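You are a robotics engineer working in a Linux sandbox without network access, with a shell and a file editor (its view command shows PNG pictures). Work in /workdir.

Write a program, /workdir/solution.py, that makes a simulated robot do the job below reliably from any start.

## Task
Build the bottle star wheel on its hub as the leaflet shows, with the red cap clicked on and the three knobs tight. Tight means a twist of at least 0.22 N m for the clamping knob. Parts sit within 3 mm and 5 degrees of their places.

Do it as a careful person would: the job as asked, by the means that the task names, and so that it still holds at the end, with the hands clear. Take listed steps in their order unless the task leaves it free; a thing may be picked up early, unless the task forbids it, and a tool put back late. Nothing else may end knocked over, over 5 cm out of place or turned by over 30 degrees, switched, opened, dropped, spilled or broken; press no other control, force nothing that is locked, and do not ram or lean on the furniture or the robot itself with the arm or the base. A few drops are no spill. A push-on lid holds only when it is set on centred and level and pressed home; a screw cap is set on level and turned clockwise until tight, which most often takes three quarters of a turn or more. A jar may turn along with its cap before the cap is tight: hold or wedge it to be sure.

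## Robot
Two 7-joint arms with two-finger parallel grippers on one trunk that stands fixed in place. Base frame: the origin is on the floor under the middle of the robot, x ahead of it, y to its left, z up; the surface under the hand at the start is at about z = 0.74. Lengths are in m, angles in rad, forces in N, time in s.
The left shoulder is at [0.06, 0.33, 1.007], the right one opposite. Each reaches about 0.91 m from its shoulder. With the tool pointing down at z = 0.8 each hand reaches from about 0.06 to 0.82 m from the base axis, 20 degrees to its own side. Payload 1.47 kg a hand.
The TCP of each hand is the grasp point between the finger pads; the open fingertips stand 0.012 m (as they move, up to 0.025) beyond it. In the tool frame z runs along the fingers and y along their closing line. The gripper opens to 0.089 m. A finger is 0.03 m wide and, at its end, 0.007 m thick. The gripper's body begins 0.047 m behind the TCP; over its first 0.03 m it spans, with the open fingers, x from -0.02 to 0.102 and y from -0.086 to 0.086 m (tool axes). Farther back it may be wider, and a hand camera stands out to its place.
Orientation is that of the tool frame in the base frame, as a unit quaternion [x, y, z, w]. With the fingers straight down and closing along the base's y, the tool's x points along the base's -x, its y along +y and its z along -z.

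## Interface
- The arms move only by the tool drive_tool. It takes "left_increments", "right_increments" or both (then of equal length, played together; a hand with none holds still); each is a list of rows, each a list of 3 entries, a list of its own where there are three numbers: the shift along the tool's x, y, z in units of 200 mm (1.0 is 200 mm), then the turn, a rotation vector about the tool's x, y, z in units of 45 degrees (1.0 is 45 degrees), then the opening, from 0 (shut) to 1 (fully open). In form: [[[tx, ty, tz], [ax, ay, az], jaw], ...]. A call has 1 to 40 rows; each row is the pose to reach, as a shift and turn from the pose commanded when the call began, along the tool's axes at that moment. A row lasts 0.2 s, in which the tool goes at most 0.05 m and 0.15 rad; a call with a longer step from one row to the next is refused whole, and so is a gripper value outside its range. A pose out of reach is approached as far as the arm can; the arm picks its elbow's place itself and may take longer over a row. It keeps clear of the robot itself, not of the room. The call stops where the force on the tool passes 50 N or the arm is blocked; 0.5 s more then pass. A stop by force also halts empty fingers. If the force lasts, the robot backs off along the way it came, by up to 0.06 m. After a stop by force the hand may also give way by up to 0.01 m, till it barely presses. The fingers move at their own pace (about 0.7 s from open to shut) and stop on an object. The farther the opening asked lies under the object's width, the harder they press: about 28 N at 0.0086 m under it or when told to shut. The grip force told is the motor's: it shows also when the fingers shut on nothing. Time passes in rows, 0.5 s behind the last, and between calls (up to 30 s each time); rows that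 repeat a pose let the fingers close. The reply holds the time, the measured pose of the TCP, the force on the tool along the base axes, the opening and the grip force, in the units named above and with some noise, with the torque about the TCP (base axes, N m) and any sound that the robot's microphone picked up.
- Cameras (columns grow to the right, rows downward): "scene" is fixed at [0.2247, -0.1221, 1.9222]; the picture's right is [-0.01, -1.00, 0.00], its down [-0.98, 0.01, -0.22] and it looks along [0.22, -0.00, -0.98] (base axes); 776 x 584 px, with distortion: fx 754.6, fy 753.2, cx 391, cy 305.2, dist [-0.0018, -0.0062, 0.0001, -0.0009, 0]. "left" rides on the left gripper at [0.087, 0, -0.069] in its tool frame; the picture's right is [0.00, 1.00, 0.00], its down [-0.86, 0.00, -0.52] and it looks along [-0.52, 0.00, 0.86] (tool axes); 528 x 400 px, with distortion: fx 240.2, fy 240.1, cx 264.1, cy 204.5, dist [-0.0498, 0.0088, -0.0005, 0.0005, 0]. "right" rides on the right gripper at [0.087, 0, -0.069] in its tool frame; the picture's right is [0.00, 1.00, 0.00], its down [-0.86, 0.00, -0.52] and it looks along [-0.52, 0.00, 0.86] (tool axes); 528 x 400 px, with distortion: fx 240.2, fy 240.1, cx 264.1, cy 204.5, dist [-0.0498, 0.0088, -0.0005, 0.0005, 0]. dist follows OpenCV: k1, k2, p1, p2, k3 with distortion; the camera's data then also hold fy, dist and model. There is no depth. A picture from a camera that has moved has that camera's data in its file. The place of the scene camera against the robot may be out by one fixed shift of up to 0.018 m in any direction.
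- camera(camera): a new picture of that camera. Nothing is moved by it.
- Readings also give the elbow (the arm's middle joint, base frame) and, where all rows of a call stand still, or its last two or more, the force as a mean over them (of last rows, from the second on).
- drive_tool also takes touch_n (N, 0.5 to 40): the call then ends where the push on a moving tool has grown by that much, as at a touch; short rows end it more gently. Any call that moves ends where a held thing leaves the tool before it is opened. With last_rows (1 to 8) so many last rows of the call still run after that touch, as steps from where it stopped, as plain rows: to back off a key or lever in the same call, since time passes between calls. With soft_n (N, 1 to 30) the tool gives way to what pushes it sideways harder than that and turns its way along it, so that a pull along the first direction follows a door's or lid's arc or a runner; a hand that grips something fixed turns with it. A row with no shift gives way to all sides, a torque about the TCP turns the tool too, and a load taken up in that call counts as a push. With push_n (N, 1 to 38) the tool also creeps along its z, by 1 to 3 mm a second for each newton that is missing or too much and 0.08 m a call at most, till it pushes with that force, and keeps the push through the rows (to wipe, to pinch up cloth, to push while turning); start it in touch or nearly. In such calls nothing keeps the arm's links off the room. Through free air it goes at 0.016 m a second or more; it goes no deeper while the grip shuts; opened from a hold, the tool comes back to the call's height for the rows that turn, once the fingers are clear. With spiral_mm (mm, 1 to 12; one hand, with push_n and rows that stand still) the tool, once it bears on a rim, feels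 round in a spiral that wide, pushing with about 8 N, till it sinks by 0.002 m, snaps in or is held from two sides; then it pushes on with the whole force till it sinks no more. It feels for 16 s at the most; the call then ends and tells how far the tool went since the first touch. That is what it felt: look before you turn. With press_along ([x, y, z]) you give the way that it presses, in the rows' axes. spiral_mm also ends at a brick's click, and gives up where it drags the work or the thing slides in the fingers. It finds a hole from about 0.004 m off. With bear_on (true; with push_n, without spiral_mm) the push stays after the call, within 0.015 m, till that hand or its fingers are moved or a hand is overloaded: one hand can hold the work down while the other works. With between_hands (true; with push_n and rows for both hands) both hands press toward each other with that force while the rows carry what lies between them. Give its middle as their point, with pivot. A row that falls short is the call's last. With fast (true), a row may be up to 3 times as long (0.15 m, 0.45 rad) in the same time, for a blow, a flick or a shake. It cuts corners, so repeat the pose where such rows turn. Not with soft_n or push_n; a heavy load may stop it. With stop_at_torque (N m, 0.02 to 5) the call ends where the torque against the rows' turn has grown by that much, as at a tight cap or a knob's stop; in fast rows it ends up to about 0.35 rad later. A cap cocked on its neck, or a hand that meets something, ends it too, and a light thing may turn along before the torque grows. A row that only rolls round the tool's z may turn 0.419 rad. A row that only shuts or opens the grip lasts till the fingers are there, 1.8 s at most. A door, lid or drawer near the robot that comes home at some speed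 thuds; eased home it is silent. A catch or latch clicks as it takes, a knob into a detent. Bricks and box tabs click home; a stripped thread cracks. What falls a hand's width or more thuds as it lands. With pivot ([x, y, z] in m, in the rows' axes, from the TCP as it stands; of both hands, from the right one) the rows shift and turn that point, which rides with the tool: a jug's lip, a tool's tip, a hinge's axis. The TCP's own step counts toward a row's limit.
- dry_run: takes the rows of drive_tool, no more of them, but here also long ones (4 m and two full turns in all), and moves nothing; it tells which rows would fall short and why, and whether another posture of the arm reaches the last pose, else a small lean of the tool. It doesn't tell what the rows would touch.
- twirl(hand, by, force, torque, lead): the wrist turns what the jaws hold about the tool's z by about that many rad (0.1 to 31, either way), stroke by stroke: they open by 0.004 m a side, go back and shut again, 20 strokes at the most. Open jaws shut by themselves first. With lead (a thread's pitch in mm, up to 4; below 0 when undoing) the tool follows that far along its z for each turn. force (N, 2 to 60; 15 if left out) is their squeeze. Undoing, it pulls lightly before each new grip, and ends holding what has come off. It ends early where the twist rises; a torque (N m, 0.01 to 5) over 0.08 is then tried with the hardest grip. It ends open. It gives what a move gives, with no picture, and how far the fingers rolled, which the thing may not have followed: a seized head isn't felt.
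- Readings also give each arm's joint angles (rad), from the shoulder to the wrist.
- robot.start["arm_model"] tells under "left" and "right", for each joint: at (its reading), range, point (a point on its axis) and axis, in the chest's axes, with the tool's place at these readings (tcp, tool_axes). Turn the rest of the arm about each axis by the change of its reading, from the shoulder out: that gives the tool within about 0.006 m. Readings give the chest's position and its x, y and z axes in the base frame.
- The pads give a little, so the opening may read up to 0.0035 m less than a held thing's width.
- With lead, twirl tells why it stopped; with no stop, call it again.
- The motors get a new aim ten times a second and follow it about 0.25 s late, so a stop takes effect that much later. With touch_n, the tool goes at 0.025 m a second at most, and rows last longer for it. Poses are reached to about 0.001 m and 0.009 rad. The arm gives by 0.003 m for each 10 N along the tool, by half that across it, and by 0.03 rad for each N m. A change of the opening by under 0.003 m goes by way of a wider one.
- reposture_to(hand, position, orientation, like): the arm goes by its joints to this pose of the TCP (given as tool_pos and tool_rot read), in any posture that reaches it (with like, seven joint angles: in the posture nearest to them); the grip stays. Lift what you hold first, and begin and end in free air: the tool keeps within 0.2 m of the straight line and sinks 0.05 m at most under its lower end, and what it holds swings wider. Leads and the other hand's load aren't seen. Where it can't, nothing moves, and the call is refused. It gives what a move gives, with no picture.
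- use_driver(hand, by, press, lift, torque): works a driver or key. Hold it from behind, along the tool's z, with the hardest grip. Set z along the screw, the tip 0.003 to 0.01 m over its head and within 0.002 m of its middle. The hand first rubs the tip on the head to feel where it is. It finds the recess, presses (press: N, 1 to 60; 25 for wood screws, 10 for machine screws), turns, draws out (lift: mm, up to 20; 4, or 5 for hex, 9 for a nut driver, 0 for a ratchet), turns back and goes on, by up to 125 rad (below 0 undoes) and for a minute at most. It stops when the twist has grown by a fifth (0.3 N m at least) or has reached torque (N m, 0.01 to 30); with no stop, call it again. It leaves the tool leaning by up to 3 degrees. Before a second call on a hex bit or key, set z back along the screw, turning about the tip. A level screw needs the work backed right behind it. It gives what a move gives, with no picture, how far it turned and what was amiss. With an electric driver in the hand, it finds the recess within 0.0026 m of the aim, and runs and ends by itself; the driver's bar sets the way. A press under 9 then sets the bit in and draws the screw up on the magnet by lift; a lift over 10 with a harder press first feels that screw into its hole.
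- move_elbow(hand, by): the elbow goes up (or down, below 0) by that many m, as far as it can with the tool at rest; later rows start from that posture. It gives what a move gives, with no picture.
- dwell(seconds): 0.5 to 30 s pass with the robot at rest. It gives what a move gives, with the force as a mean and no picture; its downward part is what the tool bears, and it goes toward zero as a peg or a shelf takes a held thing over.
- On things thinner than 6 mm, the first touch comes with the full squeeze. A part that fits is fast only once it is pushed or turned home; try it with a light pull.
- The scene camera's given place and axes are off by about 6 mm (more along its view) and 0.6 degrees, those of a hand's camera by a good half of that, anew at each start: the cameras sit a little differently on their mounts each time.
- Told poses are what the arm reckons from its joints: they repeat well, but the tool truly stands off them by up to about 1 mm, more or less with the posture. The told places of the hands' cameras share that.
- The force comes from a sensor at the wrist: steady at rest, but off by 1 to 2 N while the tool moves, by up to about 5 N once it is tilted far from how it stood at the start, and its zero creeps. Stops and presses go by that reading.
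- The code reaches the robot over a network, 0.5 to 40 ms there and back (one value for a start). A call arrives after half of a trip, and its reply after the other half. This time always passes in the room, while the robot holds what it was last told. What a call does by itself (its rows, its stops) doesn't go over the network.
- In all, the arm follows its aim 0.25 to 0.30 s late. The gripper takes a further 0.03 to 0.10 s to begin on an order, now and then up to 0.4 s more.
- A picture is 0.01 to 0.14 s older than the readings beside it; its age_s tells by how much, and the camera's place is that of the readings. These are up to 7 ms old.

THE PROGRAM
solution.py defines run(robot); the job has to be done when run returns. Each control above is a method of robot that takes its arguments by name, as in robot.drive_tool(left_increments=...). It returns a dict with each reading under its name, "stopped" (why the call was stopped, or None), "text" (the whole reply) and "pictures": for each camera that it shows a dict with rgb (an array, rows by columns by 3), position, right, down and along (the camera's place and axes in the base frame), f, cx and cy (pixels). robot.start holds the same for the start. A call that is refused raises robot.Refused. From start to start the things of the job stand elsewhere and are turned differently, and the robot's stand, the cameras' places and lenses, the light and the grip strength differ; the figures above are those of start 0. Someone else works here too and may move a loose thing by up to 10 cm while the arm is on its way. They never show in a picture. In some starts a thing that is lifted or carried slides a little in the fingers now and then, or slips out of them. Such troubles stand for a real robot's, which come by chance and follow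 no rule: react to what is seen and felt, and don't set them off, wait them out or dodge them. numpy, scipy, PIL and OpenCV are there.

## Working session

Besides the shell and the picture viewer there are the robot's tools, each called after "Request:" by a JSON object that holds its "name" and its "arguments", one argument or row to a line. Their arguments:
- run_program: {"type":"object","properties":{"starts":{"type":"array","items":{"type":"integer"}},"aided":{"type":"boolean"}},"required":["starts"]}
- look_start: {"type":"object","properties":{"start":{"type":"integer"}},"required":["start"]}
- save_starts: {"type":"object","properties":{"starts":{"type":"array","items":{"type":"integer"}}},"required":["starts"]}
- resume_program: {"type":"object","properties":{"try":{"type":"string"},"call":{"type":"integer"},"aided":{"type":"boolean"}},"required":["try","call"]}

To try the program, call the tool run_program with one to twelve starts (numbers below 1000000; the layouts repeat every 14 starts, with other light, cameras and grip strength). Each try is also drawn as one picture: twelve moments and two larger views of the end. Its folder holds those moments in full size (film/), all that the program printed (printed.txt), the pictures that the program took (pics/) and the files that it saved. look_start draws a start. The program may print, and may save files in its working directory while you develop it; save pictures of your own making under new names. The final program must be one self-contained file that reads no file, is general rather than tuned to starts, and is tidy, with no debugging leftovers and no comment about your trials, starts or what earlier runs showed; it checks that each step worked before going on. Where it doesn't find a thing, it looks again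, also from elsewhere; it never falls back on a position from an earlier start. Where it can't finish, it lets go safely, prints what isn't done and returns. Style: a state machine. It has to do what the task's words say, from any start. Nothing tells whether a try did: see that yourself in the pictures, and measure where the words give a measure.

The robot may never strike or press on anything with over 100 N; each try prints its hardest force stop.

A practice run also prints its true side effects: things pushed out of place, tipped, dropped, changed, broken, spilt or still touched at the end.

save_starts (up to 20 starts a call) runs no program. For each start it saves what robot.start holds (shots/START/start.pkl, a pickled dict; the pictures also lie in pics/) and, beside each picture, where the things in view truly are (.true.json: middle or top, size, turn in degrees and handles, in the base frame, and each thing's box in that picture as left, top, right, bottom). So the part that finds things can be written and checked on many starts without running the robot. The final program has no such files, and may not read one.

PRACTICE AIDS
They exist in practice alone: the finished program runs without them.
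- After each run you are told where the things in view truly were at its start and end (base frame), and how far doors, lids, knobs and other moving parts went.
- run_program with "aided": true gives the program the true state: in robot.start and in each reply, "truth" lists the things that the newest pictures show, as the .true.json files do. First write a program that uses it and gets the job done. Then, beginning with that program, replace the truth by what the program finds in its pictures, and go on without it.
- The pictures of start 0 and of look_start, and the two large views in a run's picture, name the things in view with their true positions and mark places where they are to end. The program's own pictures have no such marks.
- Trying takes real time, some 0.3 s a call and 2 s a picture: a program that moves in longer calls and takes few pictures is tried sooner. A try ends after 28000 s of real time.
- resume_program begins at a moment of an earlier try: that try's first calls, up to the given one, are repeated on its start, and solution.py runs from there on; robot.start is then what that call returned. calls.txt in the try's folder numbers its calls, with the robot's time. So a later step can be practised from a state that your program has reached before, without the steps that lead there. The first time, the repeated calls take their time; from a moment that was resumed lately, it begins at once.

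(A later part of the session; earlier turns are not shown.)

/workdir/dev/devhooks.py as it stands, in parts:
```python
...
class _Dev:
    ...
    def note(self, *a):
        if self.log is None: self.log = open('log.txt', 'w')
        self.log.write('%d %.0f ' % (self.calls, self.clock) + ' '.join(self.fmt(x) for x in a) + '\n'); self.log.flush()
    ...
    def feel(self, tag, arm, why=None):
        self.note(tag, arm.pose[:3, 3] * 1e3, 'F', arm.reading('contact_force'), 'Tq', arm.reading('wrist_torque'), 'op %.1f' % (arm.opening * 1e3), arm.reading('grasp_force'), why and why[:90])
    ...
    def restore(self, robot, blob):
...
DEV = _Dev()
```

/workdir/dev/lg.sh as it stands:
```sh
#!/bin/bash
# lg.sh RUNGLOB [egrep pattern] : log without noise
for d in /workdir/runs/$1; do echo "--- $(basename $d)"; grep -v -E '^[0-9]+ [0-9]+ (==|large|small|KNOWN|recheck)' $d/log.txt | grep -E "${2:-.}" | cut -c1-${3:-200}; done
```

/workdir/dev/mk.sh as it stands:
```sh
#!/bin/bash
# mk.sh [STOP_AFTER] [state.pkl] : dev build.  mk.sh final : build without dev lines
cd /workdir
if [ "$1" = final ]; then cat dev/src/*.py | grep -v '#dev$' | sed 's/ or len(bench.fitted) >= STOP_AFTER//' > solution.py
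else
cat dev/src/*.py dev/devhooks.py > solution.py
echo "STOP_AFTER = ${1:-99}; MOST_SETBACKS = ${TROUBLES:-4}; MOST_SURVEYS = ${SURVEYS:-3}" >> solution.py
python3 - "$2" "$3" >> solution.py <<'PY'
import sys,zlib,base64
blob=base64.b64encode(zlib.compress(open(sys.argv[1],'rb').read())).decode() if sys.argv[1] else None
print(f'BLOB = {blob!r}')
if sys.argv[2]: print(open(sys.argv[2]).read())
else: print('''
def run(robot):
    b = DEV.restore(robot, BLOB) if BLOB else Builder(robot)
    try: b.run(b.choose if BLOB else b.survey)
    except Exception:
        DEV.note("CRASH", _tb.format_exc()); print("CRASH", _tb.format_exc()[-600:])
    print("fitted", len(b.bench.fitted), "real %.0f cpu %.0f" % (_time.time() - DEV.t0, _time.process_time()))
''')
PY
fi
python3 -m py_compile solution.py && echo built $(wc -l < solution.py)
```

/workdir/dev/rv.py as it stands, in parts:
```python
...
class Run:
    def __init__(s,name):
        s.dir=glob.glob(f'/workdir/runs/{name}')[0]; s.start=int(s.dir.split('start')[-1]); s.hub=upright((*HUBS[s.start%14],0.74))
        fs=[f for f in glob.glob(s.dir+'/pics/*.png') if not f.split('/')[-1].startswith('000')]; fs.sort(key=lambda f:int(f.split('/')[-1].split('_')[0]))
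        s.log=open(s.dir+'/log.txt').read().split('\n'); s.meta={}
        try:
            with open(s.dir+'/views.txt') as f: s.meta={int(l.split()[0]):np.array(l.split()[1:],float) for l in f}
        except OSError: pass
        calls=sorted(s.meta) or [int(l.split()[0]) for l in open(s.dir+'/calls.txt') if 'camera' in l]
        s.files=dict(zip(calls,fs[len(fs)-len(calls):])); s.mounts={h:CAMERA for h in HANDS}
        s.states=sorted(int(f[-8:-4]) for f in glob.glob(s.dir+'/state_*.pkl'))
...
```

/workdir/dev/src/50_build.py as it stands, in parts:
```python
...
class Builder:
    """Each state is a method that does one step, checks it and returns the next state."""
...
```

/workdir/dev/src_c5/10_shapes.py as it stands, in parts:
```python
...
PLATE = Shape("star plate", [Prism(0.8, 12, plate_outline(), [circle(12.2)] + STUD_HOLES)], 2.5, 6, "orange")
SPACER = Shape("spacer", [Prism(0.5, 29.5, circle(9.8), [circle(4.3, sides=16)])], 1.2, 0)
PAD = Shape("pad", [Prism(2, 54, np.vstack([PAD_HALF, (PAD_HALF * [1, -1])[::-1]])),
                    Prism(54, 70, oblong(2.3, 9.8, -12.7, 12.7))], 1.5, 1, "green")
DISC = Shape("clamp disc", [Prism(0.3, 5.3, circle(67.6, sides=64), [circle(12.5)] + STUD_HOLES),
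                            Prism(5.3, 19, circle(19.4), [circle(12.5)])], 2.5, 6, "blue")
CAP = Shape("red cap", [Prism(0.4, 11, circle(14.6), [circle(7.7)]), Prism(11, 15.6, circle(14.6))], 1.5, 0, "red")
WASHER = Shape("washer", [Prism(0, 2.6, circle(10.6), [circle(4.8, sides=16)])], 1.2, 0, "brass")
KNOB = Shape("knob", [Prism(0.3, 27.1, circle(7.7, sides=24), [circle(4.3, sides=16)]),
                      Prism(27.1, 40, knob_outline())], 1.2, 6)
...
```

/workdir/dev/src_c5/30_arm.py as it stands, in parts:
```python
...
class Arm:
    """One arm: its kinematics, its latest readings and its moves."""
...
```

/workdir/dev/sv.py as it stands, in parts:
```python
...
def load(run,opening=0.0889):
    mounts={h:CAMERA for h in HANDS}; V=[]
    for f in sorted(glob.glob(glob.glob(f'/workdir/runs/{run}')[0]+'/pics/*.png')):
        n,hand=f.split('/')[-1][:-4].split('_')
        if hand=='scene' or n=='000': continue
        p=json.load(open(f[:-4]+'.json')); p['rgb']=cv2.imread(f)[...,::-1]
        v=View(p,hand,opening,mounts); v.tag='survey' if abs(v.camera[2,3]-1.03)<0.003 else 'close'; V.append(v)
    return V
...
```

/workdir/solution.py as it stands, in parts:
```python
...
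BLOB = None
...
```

```bash
cd /workdir; cp -r dev/src dev/src_025; dev/lg.sh '025_*' 'TROUBLE|MISS|NOT ARR|reposture|plate met|levelling|blocked|pushed|heard|felt top|carry' 150 | grep -v 'twirl' | cut -c1-150
```

```text
--- 025_start70
3 10 reposture left [ 0.87 -0.29 -0.24 2.32 -0.08 1.11 -2.47] [-0.96 -0.24 0.01 2.15 0.38 0.95 -0.95]
115 202 reposture left [ 0.04 -0.55 0.48 2.47 0.26 1.18 -0.51] [ 0.73 -0.43 -0. 2.19 -0.16 1.45 1.98]
119 241 reposture left [ 0.68 -0.46 -0.05 2.46 -0.02 1.14 1.85] [-1.18 0. 0. 1.77 -0. 1.37 -1.71]
126 258 reposture right [-0.68 -0.56 0.53 2.48 0.3 1.19 -0.95] [ 0.04 -0.56 -0. 2.3 -0.17 1.35 1.35]
247 458 reposture right [ 0.8 -0.01 -0.49 2.01 0. 1.14 -1.38] [-0.56 -0.14 0. 1.92 0.1 1.42 -0.11]
337 601 reposture right [ 0.77 -0.04 -0.28 2.04 -0.01 1.15 2.58] [-1.18 0. 0. 1.77 0. 1.37 -1.71]
362 646 reposture left [ 0.52 0.02 0.39 1.97 -0.01 1.15 -0.13] [-1.18 0. 0. 1.77 -0. 1.37 -1.71]
401 710 reposture right [ 0.32 0.03 -0.1 1.96 0. 1.16 0.21] [-1.18 0. 0. 1.77 0. 1.37 -1.71]
422 741 reposture left [ 0.2 0.03 0.41 1.97 -0.02 1.14 1.52] [-1.18 0. 0. 1.77 -0. 1.37 -1.71]
497 854     TEXT drive_tool ['heard: snap'] ['heard']
497 854    pushed [ 531.91 -150.24 875.78] F [-9.4 -4.5 21.4] Tq [-0.18 0.31 0.03] op 30.0 28.0 None
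589 1140   felt top 1.6 [ 571.61 -150.24 903.48] F [0.3 0.5 1.2] Tq [-0.09 0.06 0.02] op 0.0 22.2 stopped in row 12 (right hand): the force on the too
596 1158    MISS [-5.71 -1.7 -2.71 2.11 -0.52 -2.3 ] [ 0.7 0.93 0.58 1.14 -1.02 1.08 -2.25] clock: 1157.8|left_tool_pos: [0.5049, -0.2579, 0.8742]|lef
615 1191 reposture left [ 0.58 0.03 0.5 1.99 -0.02 1.13 0.41] [-1.18 0. 0. 1.77 -0. 1.37 -1.71]
651 1413   felt top 1.8 [ 509.31 -113.34 903.68] F [0.2 0.4 0.4] Tq [-0.09 0.08 0.02] op 0.0 22.1 stopped in row 12 (right hand): the force on the too
731 1696   felt top 1.6 [ 509.01 -186.54 903.48] F [-0.1 0.2 0.1] Tq [-0.03 -0.03 0.02] op 0.0 22.7 stopped in row 13 (right hand): the force on the t
737 1704 reposture right [0.18 0. 0.13 2. 0. 1.14 0.9 ] [-1.18 0. 0. 1.77 0. 1.37 -1.71]
--- 025_start71
2 3 reposture right [ 0.89 -0.5 -0.55 2.43 -0.27 1.16 -2.63] [-1.18 0. -0. 1.77 0. 1.37 -1.71]
5 10 reposture left [ 0.86 -0.27 -0.22 2.29 -0.07 1.11 -2.46] [-0.96 -0.24 0.01 2.15 0.38 0.95 -0.95]
66 75 reposture right [-0.12 -0.51 -0.32 2.48 -0.16 1.15 -1.9 ] [-0.95 0. 0.01 1.77 0.25 1.73 -2.52]
103 155 reposture left [ 0.9 0.03 -0.35 1.99 0.02 1.12 0.31] [ 0.97 -0.11 -0.02 2.06 -0.79 1.23 1.75]
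138 256 reposture left [ 0.45 0.02 0.34 1.98 -0.01 1.14 2.37] [-1.18 0. 0. 1.77 0. 1.37 -1.71]
158 292 reposture right [-0.34 0.03 0.23 1.98 -0.01 1.14 2.25] [ 0.39 0. -0. 1.77 0. 1.37 -1.84]
295 523 reposture right [-0.28 0.02 0.51 1.98 -0.01 1.14 -1.87] [ 1.22 0. -0. 1.77 0. 1.37 -2.59]
376 645 reposture right [ 1.1 -0.36 -0.89 2.21 -0.31 1.18 -1.73] [-1.18 0. -0. 1.77 0. 1.37 -1.71]
396 675 reposture left [ 0.44 0.02 0.31 1.98 -0. 1.14 -1.43] [-1.18 0. 0. 1.77 0. 1.37 -1.71]
417 711 reposture right [ 0.16 -0.01 -0.15 2. 0.01 1.15 -0. ] [-1.18 0. -0. 1.77 0. 1.37 -1.71]
493 822     TEXT drive_tool ['heard: snap'] ['heard']
493 822    pushed [ 531.06 -250.67 874.97] F [-9.7 -3.6 22.9] Tq [-0.14 0.14 0.04] op 29.6 28.3 None
564 910   carry [ 408.76 -182.17 825.67] F [-0.3 0. -0.2] Tq [ 0.01 -0.05 0.01] op 0.0 22.7 stopped in row 5 (right hand): the held thing left the too
564 910 TROUBLE the knob was held up or lost on its way 
606 1121   felt top 1.4 [ 572.26 -249.77 903.27] F [-0.9 0.1 0.6] Tq [-0.04 -0.13 0.01] op 0.0 20.4 stopped in row 14 (right hand): the force on the t
647 1325   felt top 1.4 [ 508.86 -213.47 903.27] F [-1.1 0.1 0.3] Tq [-0.01 -0.2 0.02] op 0.0 22.4 stopped in row 12 (right hand): the force on the to
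683 1523   felt top 1.6 [ 509.16 -286.27 903.47] F [-0.9 0.7 0.9] Tq [-0.1 -0.14 0.01] op 0.0 21.7 stopped in row 12 (right hand): the force on the to
689 1530 reposture right [ 0.06 -0.07 0.04 2.09 0. 1.12 0.77] [-1.18 0. -0. 1.77 0. 1.37 -1.71]
--- 025_start74
2 4 reposture right [ 0.65 -0.4 -0.09 2.42 -0.04 1.12 -2.56] [-1.18 0. 0. 1.77 0. 1.37 -1.71]
5 10 reposture left [ 0.93 -0.39 -0.34 2.39 -0.14 1.13 -2.46] [-0.96 -0.24 0.01 2.15 0.38 0.95 -0.95]
146 237 reposture left [ 0.64 0.01 0.11 2. -0. 1.13 -0.29] [-1.18 0. 0. 1.77 0. 1.37 -1.71]
360 570 reposture right [ 0.79 -0.15 -0.43 2.14 -0.08 1.15 1.43] [-1.18 0. 0. 1.77 0. 1.37 -1.71]
380 600 reposture left [ 0.22 -0.06 0.28 2.06 0.01 1.13 1.9 ] [-1.18 0. 0. 1.77 0. 1.37 -1.71]
401 636 reposture right [ 0.23 0.02 -0.01 1.97 0. 1.15 0.2 ] [-1.18 0. 0. 1.77 0. 1.37 -1.71]
422 674    MISS [-3.23 0.1 -3.61 -6. 2.14 4.03] [ 0.48 0.35 0.35 1.92 -0.13 0.9 -1.78] clock: 674.2|left_tool_pos: [0.2618, 0.8208, 1.0789]|left_tool_
477 745     TEXT drive_tool ['heard: snap'] ['heard']
478 747    pushed [ 532.05 -150.79 874.77] F [-9.2 -5.3 22.3] Tq [-0.1 0.32 0.03] op 29.6 28.4 None
577 1037   felt top 1.5 [ 572.75 -150.09 903.37] F [ 0.6 0.3 -0.1] Tq [-0.03 0.11 -0.01] op 0.0 21.7 stopped in row 14 (right hand): the force on the 
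611 1238   felt top 1.5 [ 509.25 -113.69 903.37] F [ 0.3 -0.5 0.1] Tq [0.05 0.11 0. ] op 0.0 20.7 stopped in row 14 (right hand): the force on the too
647 1451   felt top 1.5 [ 509.55 -185.99 903.37] F [ 0.5 -0.5 0.1] Tq [ 0.06 0.12 -0.01] op 0.0 22.5 stopped in row 13 (right hand): the force on the 
653 1457 reposture right [ 0.14 -0. 0.16 2.01 0.01 1.13 -0.11] [-1.18 0. 0. 1.77 0. 1.37 -1.71]
--- 025_start79
1 2 reposture right [ 0.63 -0.14 0.07 2.18 0.01 1.1 -2.46] [-1.18 0. -0. 1.77 0. 1.37 -1.71]
4 10 reposture left [-1.75 -0.28 0.62 2.27 0.18 1.12 1.91] [-0.96 -0.24 0.01 2.15 0.38 0.95 -0.95]
85 121 reposture right [ 0.18 0.03 0.44 1.99 -0.02 1.12 1.85] [ 0.59 -0.13 0. 1.97 0.05 1.14 -0.3 ]
109 169 reposture left [ 0.01 0.04 0.62 1.99 -0.02 1.12 -0.24] [ 0.55 0.11 0. 1.62 0.12 1.54 -2.42]
147 254 reposture left [ 1.27 0.03 -0.3 1.98 0.01 1.13 0.44] [-1.18 0. 0. 1.77 -0. 1.37 -1.71]
237 408 reposture right [ 0.48 0.02 0.2 1.99 -0. 1.12 -1.01] [-1.18 0. -0. 1.77 0. 1.37 -1.71]
265 450 TROUBLE the star plate is not where it was 
385 651 reposture left [ 0.84 0.02 -0.11 1.97 -0. 1.14 -0.31] [-0.59 -0.51 0. 2.25 0. 1.4 -1.55]
427 715 reposture left [ 0.39 0.03 0.21 1.97 -0.01 1.16 1.66] [-1.18 0. 0. 1.77 -0. 1.37 -1.71]
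464 768     TEXT drive_tool ['heard: snap'] ['heard']
464 768    pushed [530.98 0.35 878.15] F [-8.5 -7.2 23.8] Tq [-0.1 0.17 0.05] op 29.7 27.5 None
563 1061   felt top 1.9 [572.18 0.95 903.75] F [-0.1 -0.7 1.4] Tq [ 0.04 0.07 -0.01] op 0.0 22.2 stopped in row 13 (right hand): the force on the tool
598 1268   felt top 1.9 [509.58 36.75 903.75] F [0.8 0.2 0.7] Tq [-0.02 0.07 -0.01] op 0.0 22.0 stopped in row 13 (right hand): the force on the tool 
625 1313    pushed [510.28 -37.35 901.75] F [-0.8 -0.9 1. ] Tq [-0.06 0.12 0. ] op 31.7 27.9 stopped in row 2 (right hand): it sank and bears again, o
643 1499   felt top 2.0 [509.38 -35.95 903.85] F [ 0.4 -0.7 0.8] Tq [0.09 0.02 0. ] op 0.0 21.4 stopped in row 14 (right hand): the force on the tool 
649 1507 reposture right [ 0.46 0.03 0.12 1.98 -0.01 1.13 1.19] [-1.18 0. -0. 1.77 0. 1.37 -1.71]
--- 025_start81
2 3 reposture right [ 0.85 -0.46 -0.29 2.45 -0.14 1.14 -2.5 ] [-1.18 0. -0. 1.77 -0. 1.37 -1.71]
5 10 reposture left [ 0.87 -0.26 -0.23 2.29 -0.07 1.11 -2.46] [-0.96 -0.24 0.01 2.15 0.38 0.95 -0.95]
79 107 reposture right [-0.18 -0.14 0.26 2.17 0.04 1.1 -0.4 ] [ 0.39 -0.68 -0.01 2.6 -0.72 0.78 1.17]
101 149 reposture left [ 0.01 -0.12 0.34 2.15 0.04 1.1 0.1 ] [ 0.83 -0.39 -0.02 2.33 -0.8 1.14 1.65]
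131 231 reposture left [ 0.79 -0.15 -0.03 2.17 -0. 1.12 1.53] [-1.18 0. 0. 1.77 0. 1.37 -1.71]
215 365 reposture right [ 0.49 0.03 0.1 1.97 -0. 1.15 -2.15] [-1.18 0. -0. 1.77 -0. 1.37 -1.71]
254 438 reposture left [ 0.88 0.02 -0.02 1.98 -0. 1.14 2.5 ] [-1.18 0. 0. 1.77 0. 1.37 -1.71]
320 548 reposture right [ 0.81 0.01 -0.19 1.98 0. 1.14 -2.54] [-1.18 0. -0. 1.77 -0. 1.37 -1.71]
440 726 reposture left [0.69 0.02 0.08 1.96 0. 1.16 1.83] [-1.18 0. 0. 1.77 0. 1.37 -1.71]
478 786     TEXT drive_tool ['heard: snap'] ['heard']
478 786    pushed [ 479.68 -100.53 878.66] F [-10.7 -6. 23.9] Tq [-0.25 0.27 0.02] op 29.5 27.8 None
577 1060   felt top 1.2 [ 521.98 -100.43 903.06] F [-1.1 0. 0.6] Tq [-0.08 -0.12 0. ] op 0.0 22.2 stopped in row 12 (right hand): the force on the too
613 1266   felt top 0.9 [458.68 -64.03 902.76] F [-0.5 0.1 0.4] Tq [-0.07 -0.09 0. ] op 0.0 23.2 stopped in row 13 (right hand): the force on the tool
619 1275 reposture right [ 0.31 0.03 0.28 1.98 -0. 1.14 0.13] [-1.18 0. -0. 1.77 -0. 1.37 -1.71]
667 1507   felt top 0.7 [ 459.32 -136.97 902.58] F [ 0.6 0. -0.1] Tq [-0.02 0.07 0.01] op 0.0 22.4 stopped in row 14 (left hand): the force on the too
673 1516 reposture left [ 0.63 0.03 0.24 1.97 -0.01 1.15 0.25] [-1.18 0. 0. 1.77 0. 1.37 -1.71]
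--- 025_start82
2 3 reposture right [ 1.26 -0.28 -0.77 2.23 -0.21 1.12 -2.54] [-1.18 0. -0. 1.77 -0. 1.37 -1.71]
6 11 reposture left [ 0.68 -0.24 -0.26 2.27 -0.07 1.11 -2.68] [-0.96 -0.24 0.01 2.15 0.38 0.95 -0.95]
101 143 reposture left [ 0.59 0.03 -0.26 1.99 0.01 1.12 0.09] [ 0.68 -0.23 -0.02 2.2 -0.82 1.03 1.57]
137 237 reposture left [0.55 0.02 0.01 1.98 0. 1.14 0.03] [-1.18 0. 0. 1.77 0. 1.37 -1.71]
202 368 reposture left [ 0.66 0.03 -0.16 1.96 0.01 1.15 1.03] [-1.18 0. 0. 1.77 0. 1.37 -1.71]
245 440 reposture left [ 0.6 0.02 -0.09 1.98 0.01 1.14 0.77] [-1.18 0. 0. 1.77 0. 1.37 -1.71]
480 802 reposture right [0.24 0.03 0.03 1.96 0.01 1.16 1.3 ] [-1.18 0. -0. 1.77 -0. 1.37 -1.71]
500 834 reposture left [ 0.66 0.02 -0.16 1.98 0. 1.14 0.3 ] [-1.18 0. 0. 1.77 0. 1.37 -1.71]
503 845    MISS [-3.64 0.42 -3.88 -2.52 2.94 6.66] [ 0.4 0.57 0.36 1.6 -0.22 1.02 -0.56] clock: 844.7|left_tool_pos: [0.2605, 0.8197, 1.0808]|left_too
539 897 reposture left [ 0.42 0.03 0.15 1.97 -0.01 1.14 -0.52] [-1.18 0. 0. 1.77 0. 1.37 -1.71]
596 979     TEXT drive_tool ['heard: snap'] ['heard']
597 981    pushed [ 631.04 -148.49 874.35] F [-11.3 -2.9 25.5] Tq [ 0.09 0.57 -0.02] op 29.7 28.4 None
695 1267   felt top 1.9 [ 672.04 -149.99 903.75] F [ 1. -0.8 0.7] Tq [0.1 0.21 0.04] op 0.0 22.5 stopped in row 14 (right hand): the force on the tool
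731 1475   felt top 1.6 [ 608.44 -114.19 903.45] F [ 1. -0.4 0.5] Tq [0.07 0.17 0.03] op 0.0 21.3 stopped in row 13 (right hand): the force on the too
767 1684   felt top 1.5 [ 608.74 -186.89 903.35] F [ 0.9 -0.6 0.8] Tq [0.11 0.19 0.02] op 0.0 22.9 stopped in row 13 (right hand): the force on the to
773 1691 reposture right [ 0.55 0.03 -0.29 1.98 0.01 1.14 1.86] [-1.18 0. -0. 1.77 -0. 1.37 -1.71]
--- 025_start83
2 3 reposture right [ 0.78 -0.42 -0.23 2.43 -0.1 1.13 -2.52] [-1.18 0. -0. 1.77 -0. 1.37 -1.71]
5 10 reposture left [ 0.93 -0.38 -0.33 2.38 -0.13 1.12 -2.46] [-0.96 -0.24 0.01 2.15 0.38 0.95 -0.95]
79 102 NOT ARRIVED there is no way there [ 544.1 -660.8 823.3 99.8 138. ] [ 502.8 -515.5 971.9 56.6 180. ] [-0.33 0.03 -0.07 1.99 0. 1.12 -1.39]
100 148 reposture left [ 0.67 0.03 -0.24 1.99 0.01 1.12 0.2 ] [ 0.82 -0.18 -0.03 2.14 -0.81 1.12 1.66]
117 217 reposture left [ 0.3 -0.51 0.28 2.48 0.15 1.15 -0.39] [ 0.75 -0.46 -0. 2.21 -0.16 1.46 2. ]
121 232 reposture left [ 0.78 -0.48 -0.13 2.48 -0.06 1.15 1.92] [-1.18 0. -0. 1.77 -0. 1.37 -1.71]
158 286 reposture right [-0.34 0.02 0.27 1.98 -0.01 1.14 1.51] [ 0.79 0. 0. 1.77 -0. 1.37 1.7 ]
311 530 reposture right [ 0.26 0.02 0.12 1.97 -0.01 1.15 0.41] [-1.18 0. -0. 1.77 -0. 1.37 -1.71]
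337 573 reposture left [ 0.52 0.02 0.31 1.97 -0.01 1.15 -1.25] [-1.18 0. -0. 1.77 -0. 1.37 -1.71]
398 682 reposture right [ 0.29 -0.02 -0.09 2.02 -0. 1.15 1.26] [-1.18 0. -0. 1.77 -0. 1.37 -1.71]
440 750 reposture right [ 0.42 0.03 -0.32 1.96 0.01 1.16 0.08] [-1.18 0. -0. 1.77 -0. 1.37 -1.71]
460 780 reposture left [ 0.44 0.03 0.19 1.97 -0.01 1.15 1.49] [-1.18 0. -0. 1.77 -0. 1.37 -1.71]
515 858     TEXT drive_tool ['heard: snap'] ['heard']
515 858    pushed [ 581.78 -198.61 873.85] F [-10.4 -2.9 25.2] Tq [-0.14 0.21 0. ] op 29.6 27.9 None
620 1144   felt top 1.1 [ 622.08 -200.01 902.95] F [0.3 0.6 1.2] Tq [-0.1 0.09 -0.01] op 0.0 21.2 stopped in row 14 (right hand): the force on the too
656 1358   felt top 1.0 [ 559.18 -163.51 902.85] F [-0.1 0.2 1.7] Tq [-0.04 0.03 -0.01] op 0.0 22.4 stopped in row 13 (right hand): the force on the t
698 1560   felt top 1.2 [ 558.98 -236.31 903.05] F [-0.1 0. 1.8] Tq [-0.02 0.07 -0.01] op 0.0 22.9 stopped in row 13 (right hand): the force on the to
704 1567 reposture right [ 0.18 0.03 0.01 1.97 -0. 1.14 0.85] [-1.18 0. -0. 1.77 -0. 1.37 -1.71]
```

View /workdir/runs/025_start70/film.png

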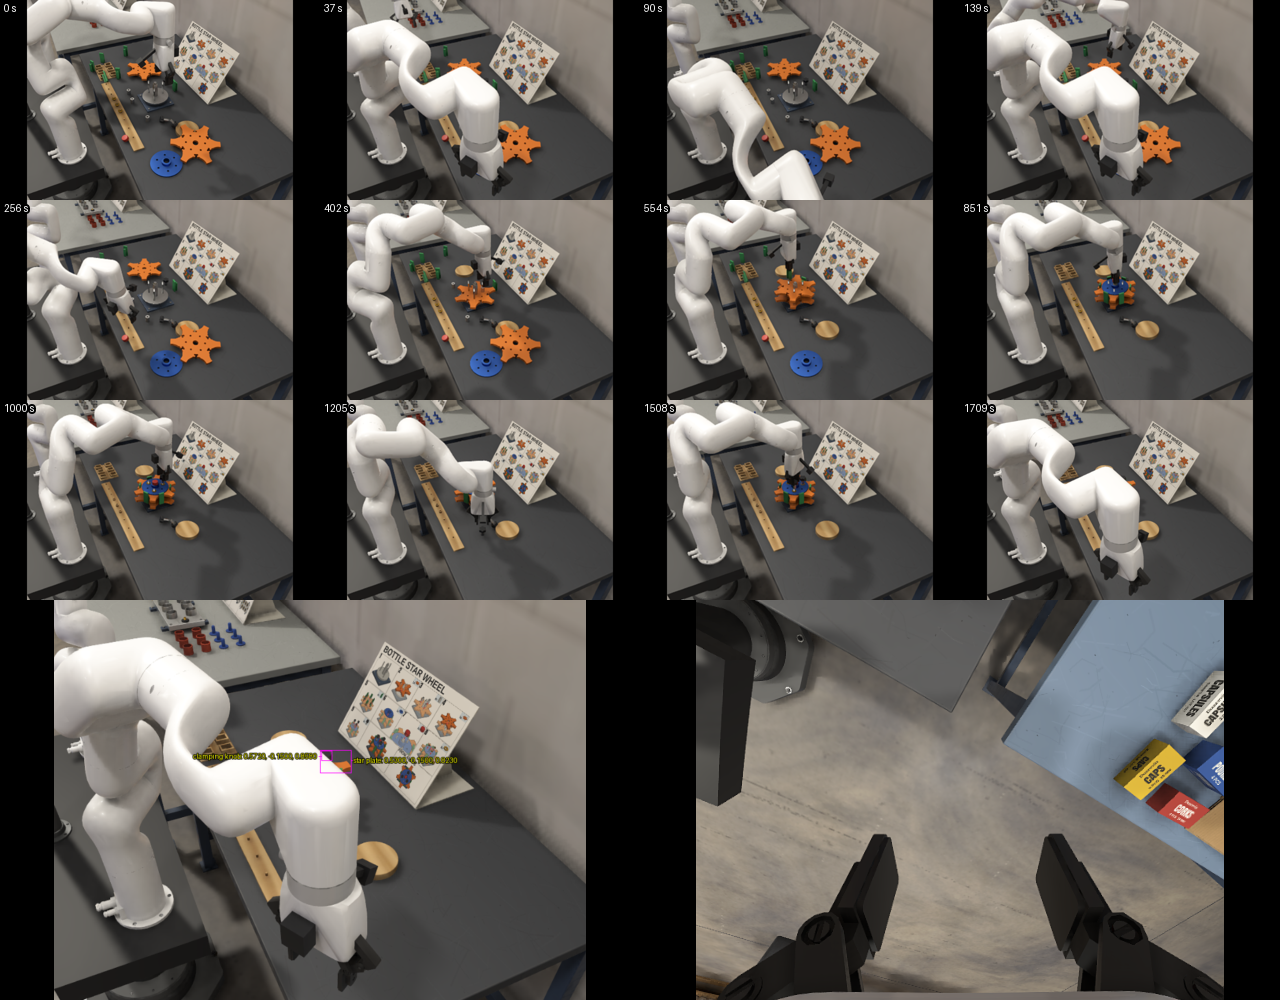

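```bash
cd /workdir; grep -H -E 'left the too|slipped out|does not show in|not where it was|did not close' runs/01[6-9]_*/log.txt runs/02[0-5]_*/log.txt | grep -E 'TROUBLE|carry' | sed 's/runs\///; s/\/log.txt//; s/Tq \[[^]]*\]//; s/F \[[^]]*\]//; s/the commanded.*//' | cut -c1-170; echo; for d in runs/017_* runs/02[015]_*; do echo -n "$(basename $d): "; grep -E '  hold ' $d/log.txt | python3 -c "
import sys,re,numpy as np
o=[]
for l in sys.stdin:
    v=np.array(re.findall(r'\[([^\]]*)\]',l)[0].split(),float)
    if np.abs(v[:3]).max()>2.5 or np.abs(v[3:]).max()>90: o.append(l.split()[0]+':'+str(v.round().astype(int)).replace('  ',' '))
print(' '.join(' '.join(o).split()))"; done
```

```text
016_start16:415 723 TROUBLE the fingers did not close on the washer as they should
016_start16:459 802 TROUBLE the fingers did not close on the washer as they should
016_start19:375 627 TROUBLE the fingers did not close on the washer as they should
016_start19:387 656 TROUBLE the fingers did not close on the washer as they should
016_start19:399 686 TROUBLE the fingers did not close on the washer as they should
016_start19:411 716 TROUBLE the fingers did not close on the washer as they should
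016_start19:423 745 TROUBLE the fingers did not close on the washer as they should
016_start19:435 775 TROUBLE the fingers did not close on the washer as they should
016_start19:447 804 TROUBLE the fingers did not close on the washer as they should
016_start19:459 834 TROUBLE the fingers did not close on the washer as they should
016_start19:471 864 TROUBLE the fingers did not close on the washer as they should
016_start19:483 895 TROUBLE the fingers did not close on the washer as they should
016_start19:495 924 TROUBLE the fingers did not close on the washer as they should
016_start19:507 955 TROUBLE the fingers did not close on the washer as they should
016_start19:521 989 TROUBLE the fingers did not close on the washer as they should
016_start19:533 1019 TROUBLE the fingers did not close on the washer as they should
016_start19:545 1049 TROUBLE the fingers did not close on the washer as they should
016_start19:898 1641 TROUBLE the fingers did not close on the washer as they should
016_start19:910 1671 TROUBLE the fingers did not close on the washer as they should
016_start19:922 1700 TROUBLE the fingers did not close on the washer as they should
016_start19:934 1730 TROUBLE the fingers did not close on the washer as they should
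016_start19:946 1760 TROUBLE the fingers did not close on the washer as they should
016_start19:958 1790 TROUBLE the fingers did not close on the washer as they should
016_start19:970 1820 TROUBLE the fingers did not close on the washer as they should
016_start19:982 1850 TROUBLE the fingers did not close on the washer as they should
016_start19:994 1880 TROUBLE the fingers did not close on the washer as they should
016_start19:1006 1909 TROUBLE the fingers did not close on the washer as they should
016_start19:1018 1940 TROUBLE the fingers did not close on the washer as they should
021_start44:182 317 TROUBLE the fingers did not close on the spacer as they should 
021_start51:276 456   carry [ 615.53 -211.19 891.17]   op 0.0 23.1 stopped in row 12 (right hand): the held thing left the tool; 
021_start53:174 337   carry [ 568.79 -352.61 907.13]   op 0.0 22.8 stopped in row 14 (right hand): the held thing left the tool; 
021_start53:287 561   carry [ 412.19 -304.11 837.53]   op 0.0 23.4 stopped in row 8 (right hand): the held thing left the tool; 
021_start56:289 538 TROUBLE the knob does not show in the fingers 
021_start63:168 303 TROUBLE the right arm did not arrive: stopped in row 8 (right hand): the held thing left the tool; 
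021_start63:256 460 TROUBLE the spacer is not where it was 
021_start63:600 964 TROUBLE the washer is not where it was 
021_start63:613 988 TROUBLE the washer is not where it was 
025_start71:564 910   carry [ 408.76 -182.17 825.67]   op 0.0 22.7 stopped in row 5 (right hand): the held thing left the tool; 
025_start79:265 450 TROUBLE the star plate is not where it was 

017_start15: 
017_start16: 
017_start18: 
017_start19: 
017_start20: 
020_start42: 
020_start45: 
020_start47: 
020_start49: 
020_start50: 
020_start52: 456:[ 0 0 -5 1 9 -4] 506:[ 0 0 -5 -4 4 -37] 674:[ -3 -2 0 4 -64 52] 758:[ 2 -2 3 -13 117 61] 761:[ -6 0 4 -3 -40 17] 846:[ 3 0 -3 2 116 -15]
020_start54: 194:[ -1 0 3 -8 181 27]
021_start44: 486:[ 0 0 -3 0 23 0]
021_start51: 
021_start53: 
021_start55: 
021_start56: 292:[-1 0 -3 0 39 -1] 677:[ 3 0 2 -7 27 12] 742:[ 1 0 3 -4 15 67]
021_start63: 744:[ -1 0 0 -2 -113 3]
021_start68: 320:[ 1 0 1 -3 170 14]
025_start70: 
025_start71: 465:[ 0 0 6 -2 4 3]
025_start74: 
025_start79: 612:[ 3 0 0 10 90 -7]
025_start81: 647:[ -5 0 1 -1 -97 -9] 649:[ 5 0 -1 6 95 6]
025_start82: 
025_start83: 
```

```bash
cd /workdir; cat > dev/x_drop.py <<'EOF'
# experiment: let go of parts in mid-carry to practise the recovery
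class X: b=None; rows=None; todo=None; state=''; last=None
_drive=Arm.drive
def _dropping(self,path,jaw=None,**options):
    b=X.b
    if b.load is None: X.last=None
    elif X.state in ('lift','align','set_down','tip_plate','level_plate') and 'touch_n' not in options:
        if X.last is not b.load:
            X.last=b.load; X.rows=int(X.rng.integers(3,30 if b.load.shape is PLATE else 18)) if b.load.shape in X.todo else None
        if X.rows is not None:
            if X.rows<len(path):
                _drive(self,path[:max(1,X.rows)],jaw,**options); X.rows=None; X.todo.remove(b.load.shape)
                DEV.feel('DROP '+b.load.shape.name+' in '+X.state,self)
                _drive(self,[self.aim]*2,self.opening+0.012); _drive(self,[self.aim],0)
                return 'the held thing left the tool'
            X.rows-=len(path)
    return _drive(self,path,jaw,**options)
Arm.drive=_dropping
_note=DEV.note
def _noting(*a):
    if a[0]=='==': X.state=a[1]
    _note(*a)
DEV.note=_noting
def run(robot):
    b=X.b=DEV.restore(robot,BLOB) if BLOB else Builder(robot)
    X.rng=np.random.default_rng(SEED+int(abs(sum(robot.start['right_joint angles'])+sum(robot.start['left_tool_pos']))*1e4))
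    X.todo=[s for s,p in CHANCES if X.rng.random()<p]; DEV.note('TODO',[s.name for s in X.todo])
    try: b.run(b.choose if BLOB else b.survey)
    except Exception:
        DEV.note("CRASH", _tb.format_exc()); print("CRASH", _tb.format_exc()[-600:])
    print("fitted", len(b.bench.fitted), "real %.0f cpu %.0f" % (_time.time() - DEV.t0, _time.process_time()))
SEED=0; CHANCES=[(PLATE,.3),(SPACER,.7),(PAD,.7),(DISC,.7),(CAP,1),(WASHER,1),(WASHER,.5),(KNOB,.8)]
EOF
TROUBLES=5 SURVEYS=6 dev/mk.sh 17 "" dev/x_drop.py
```

```text
built 2357
```

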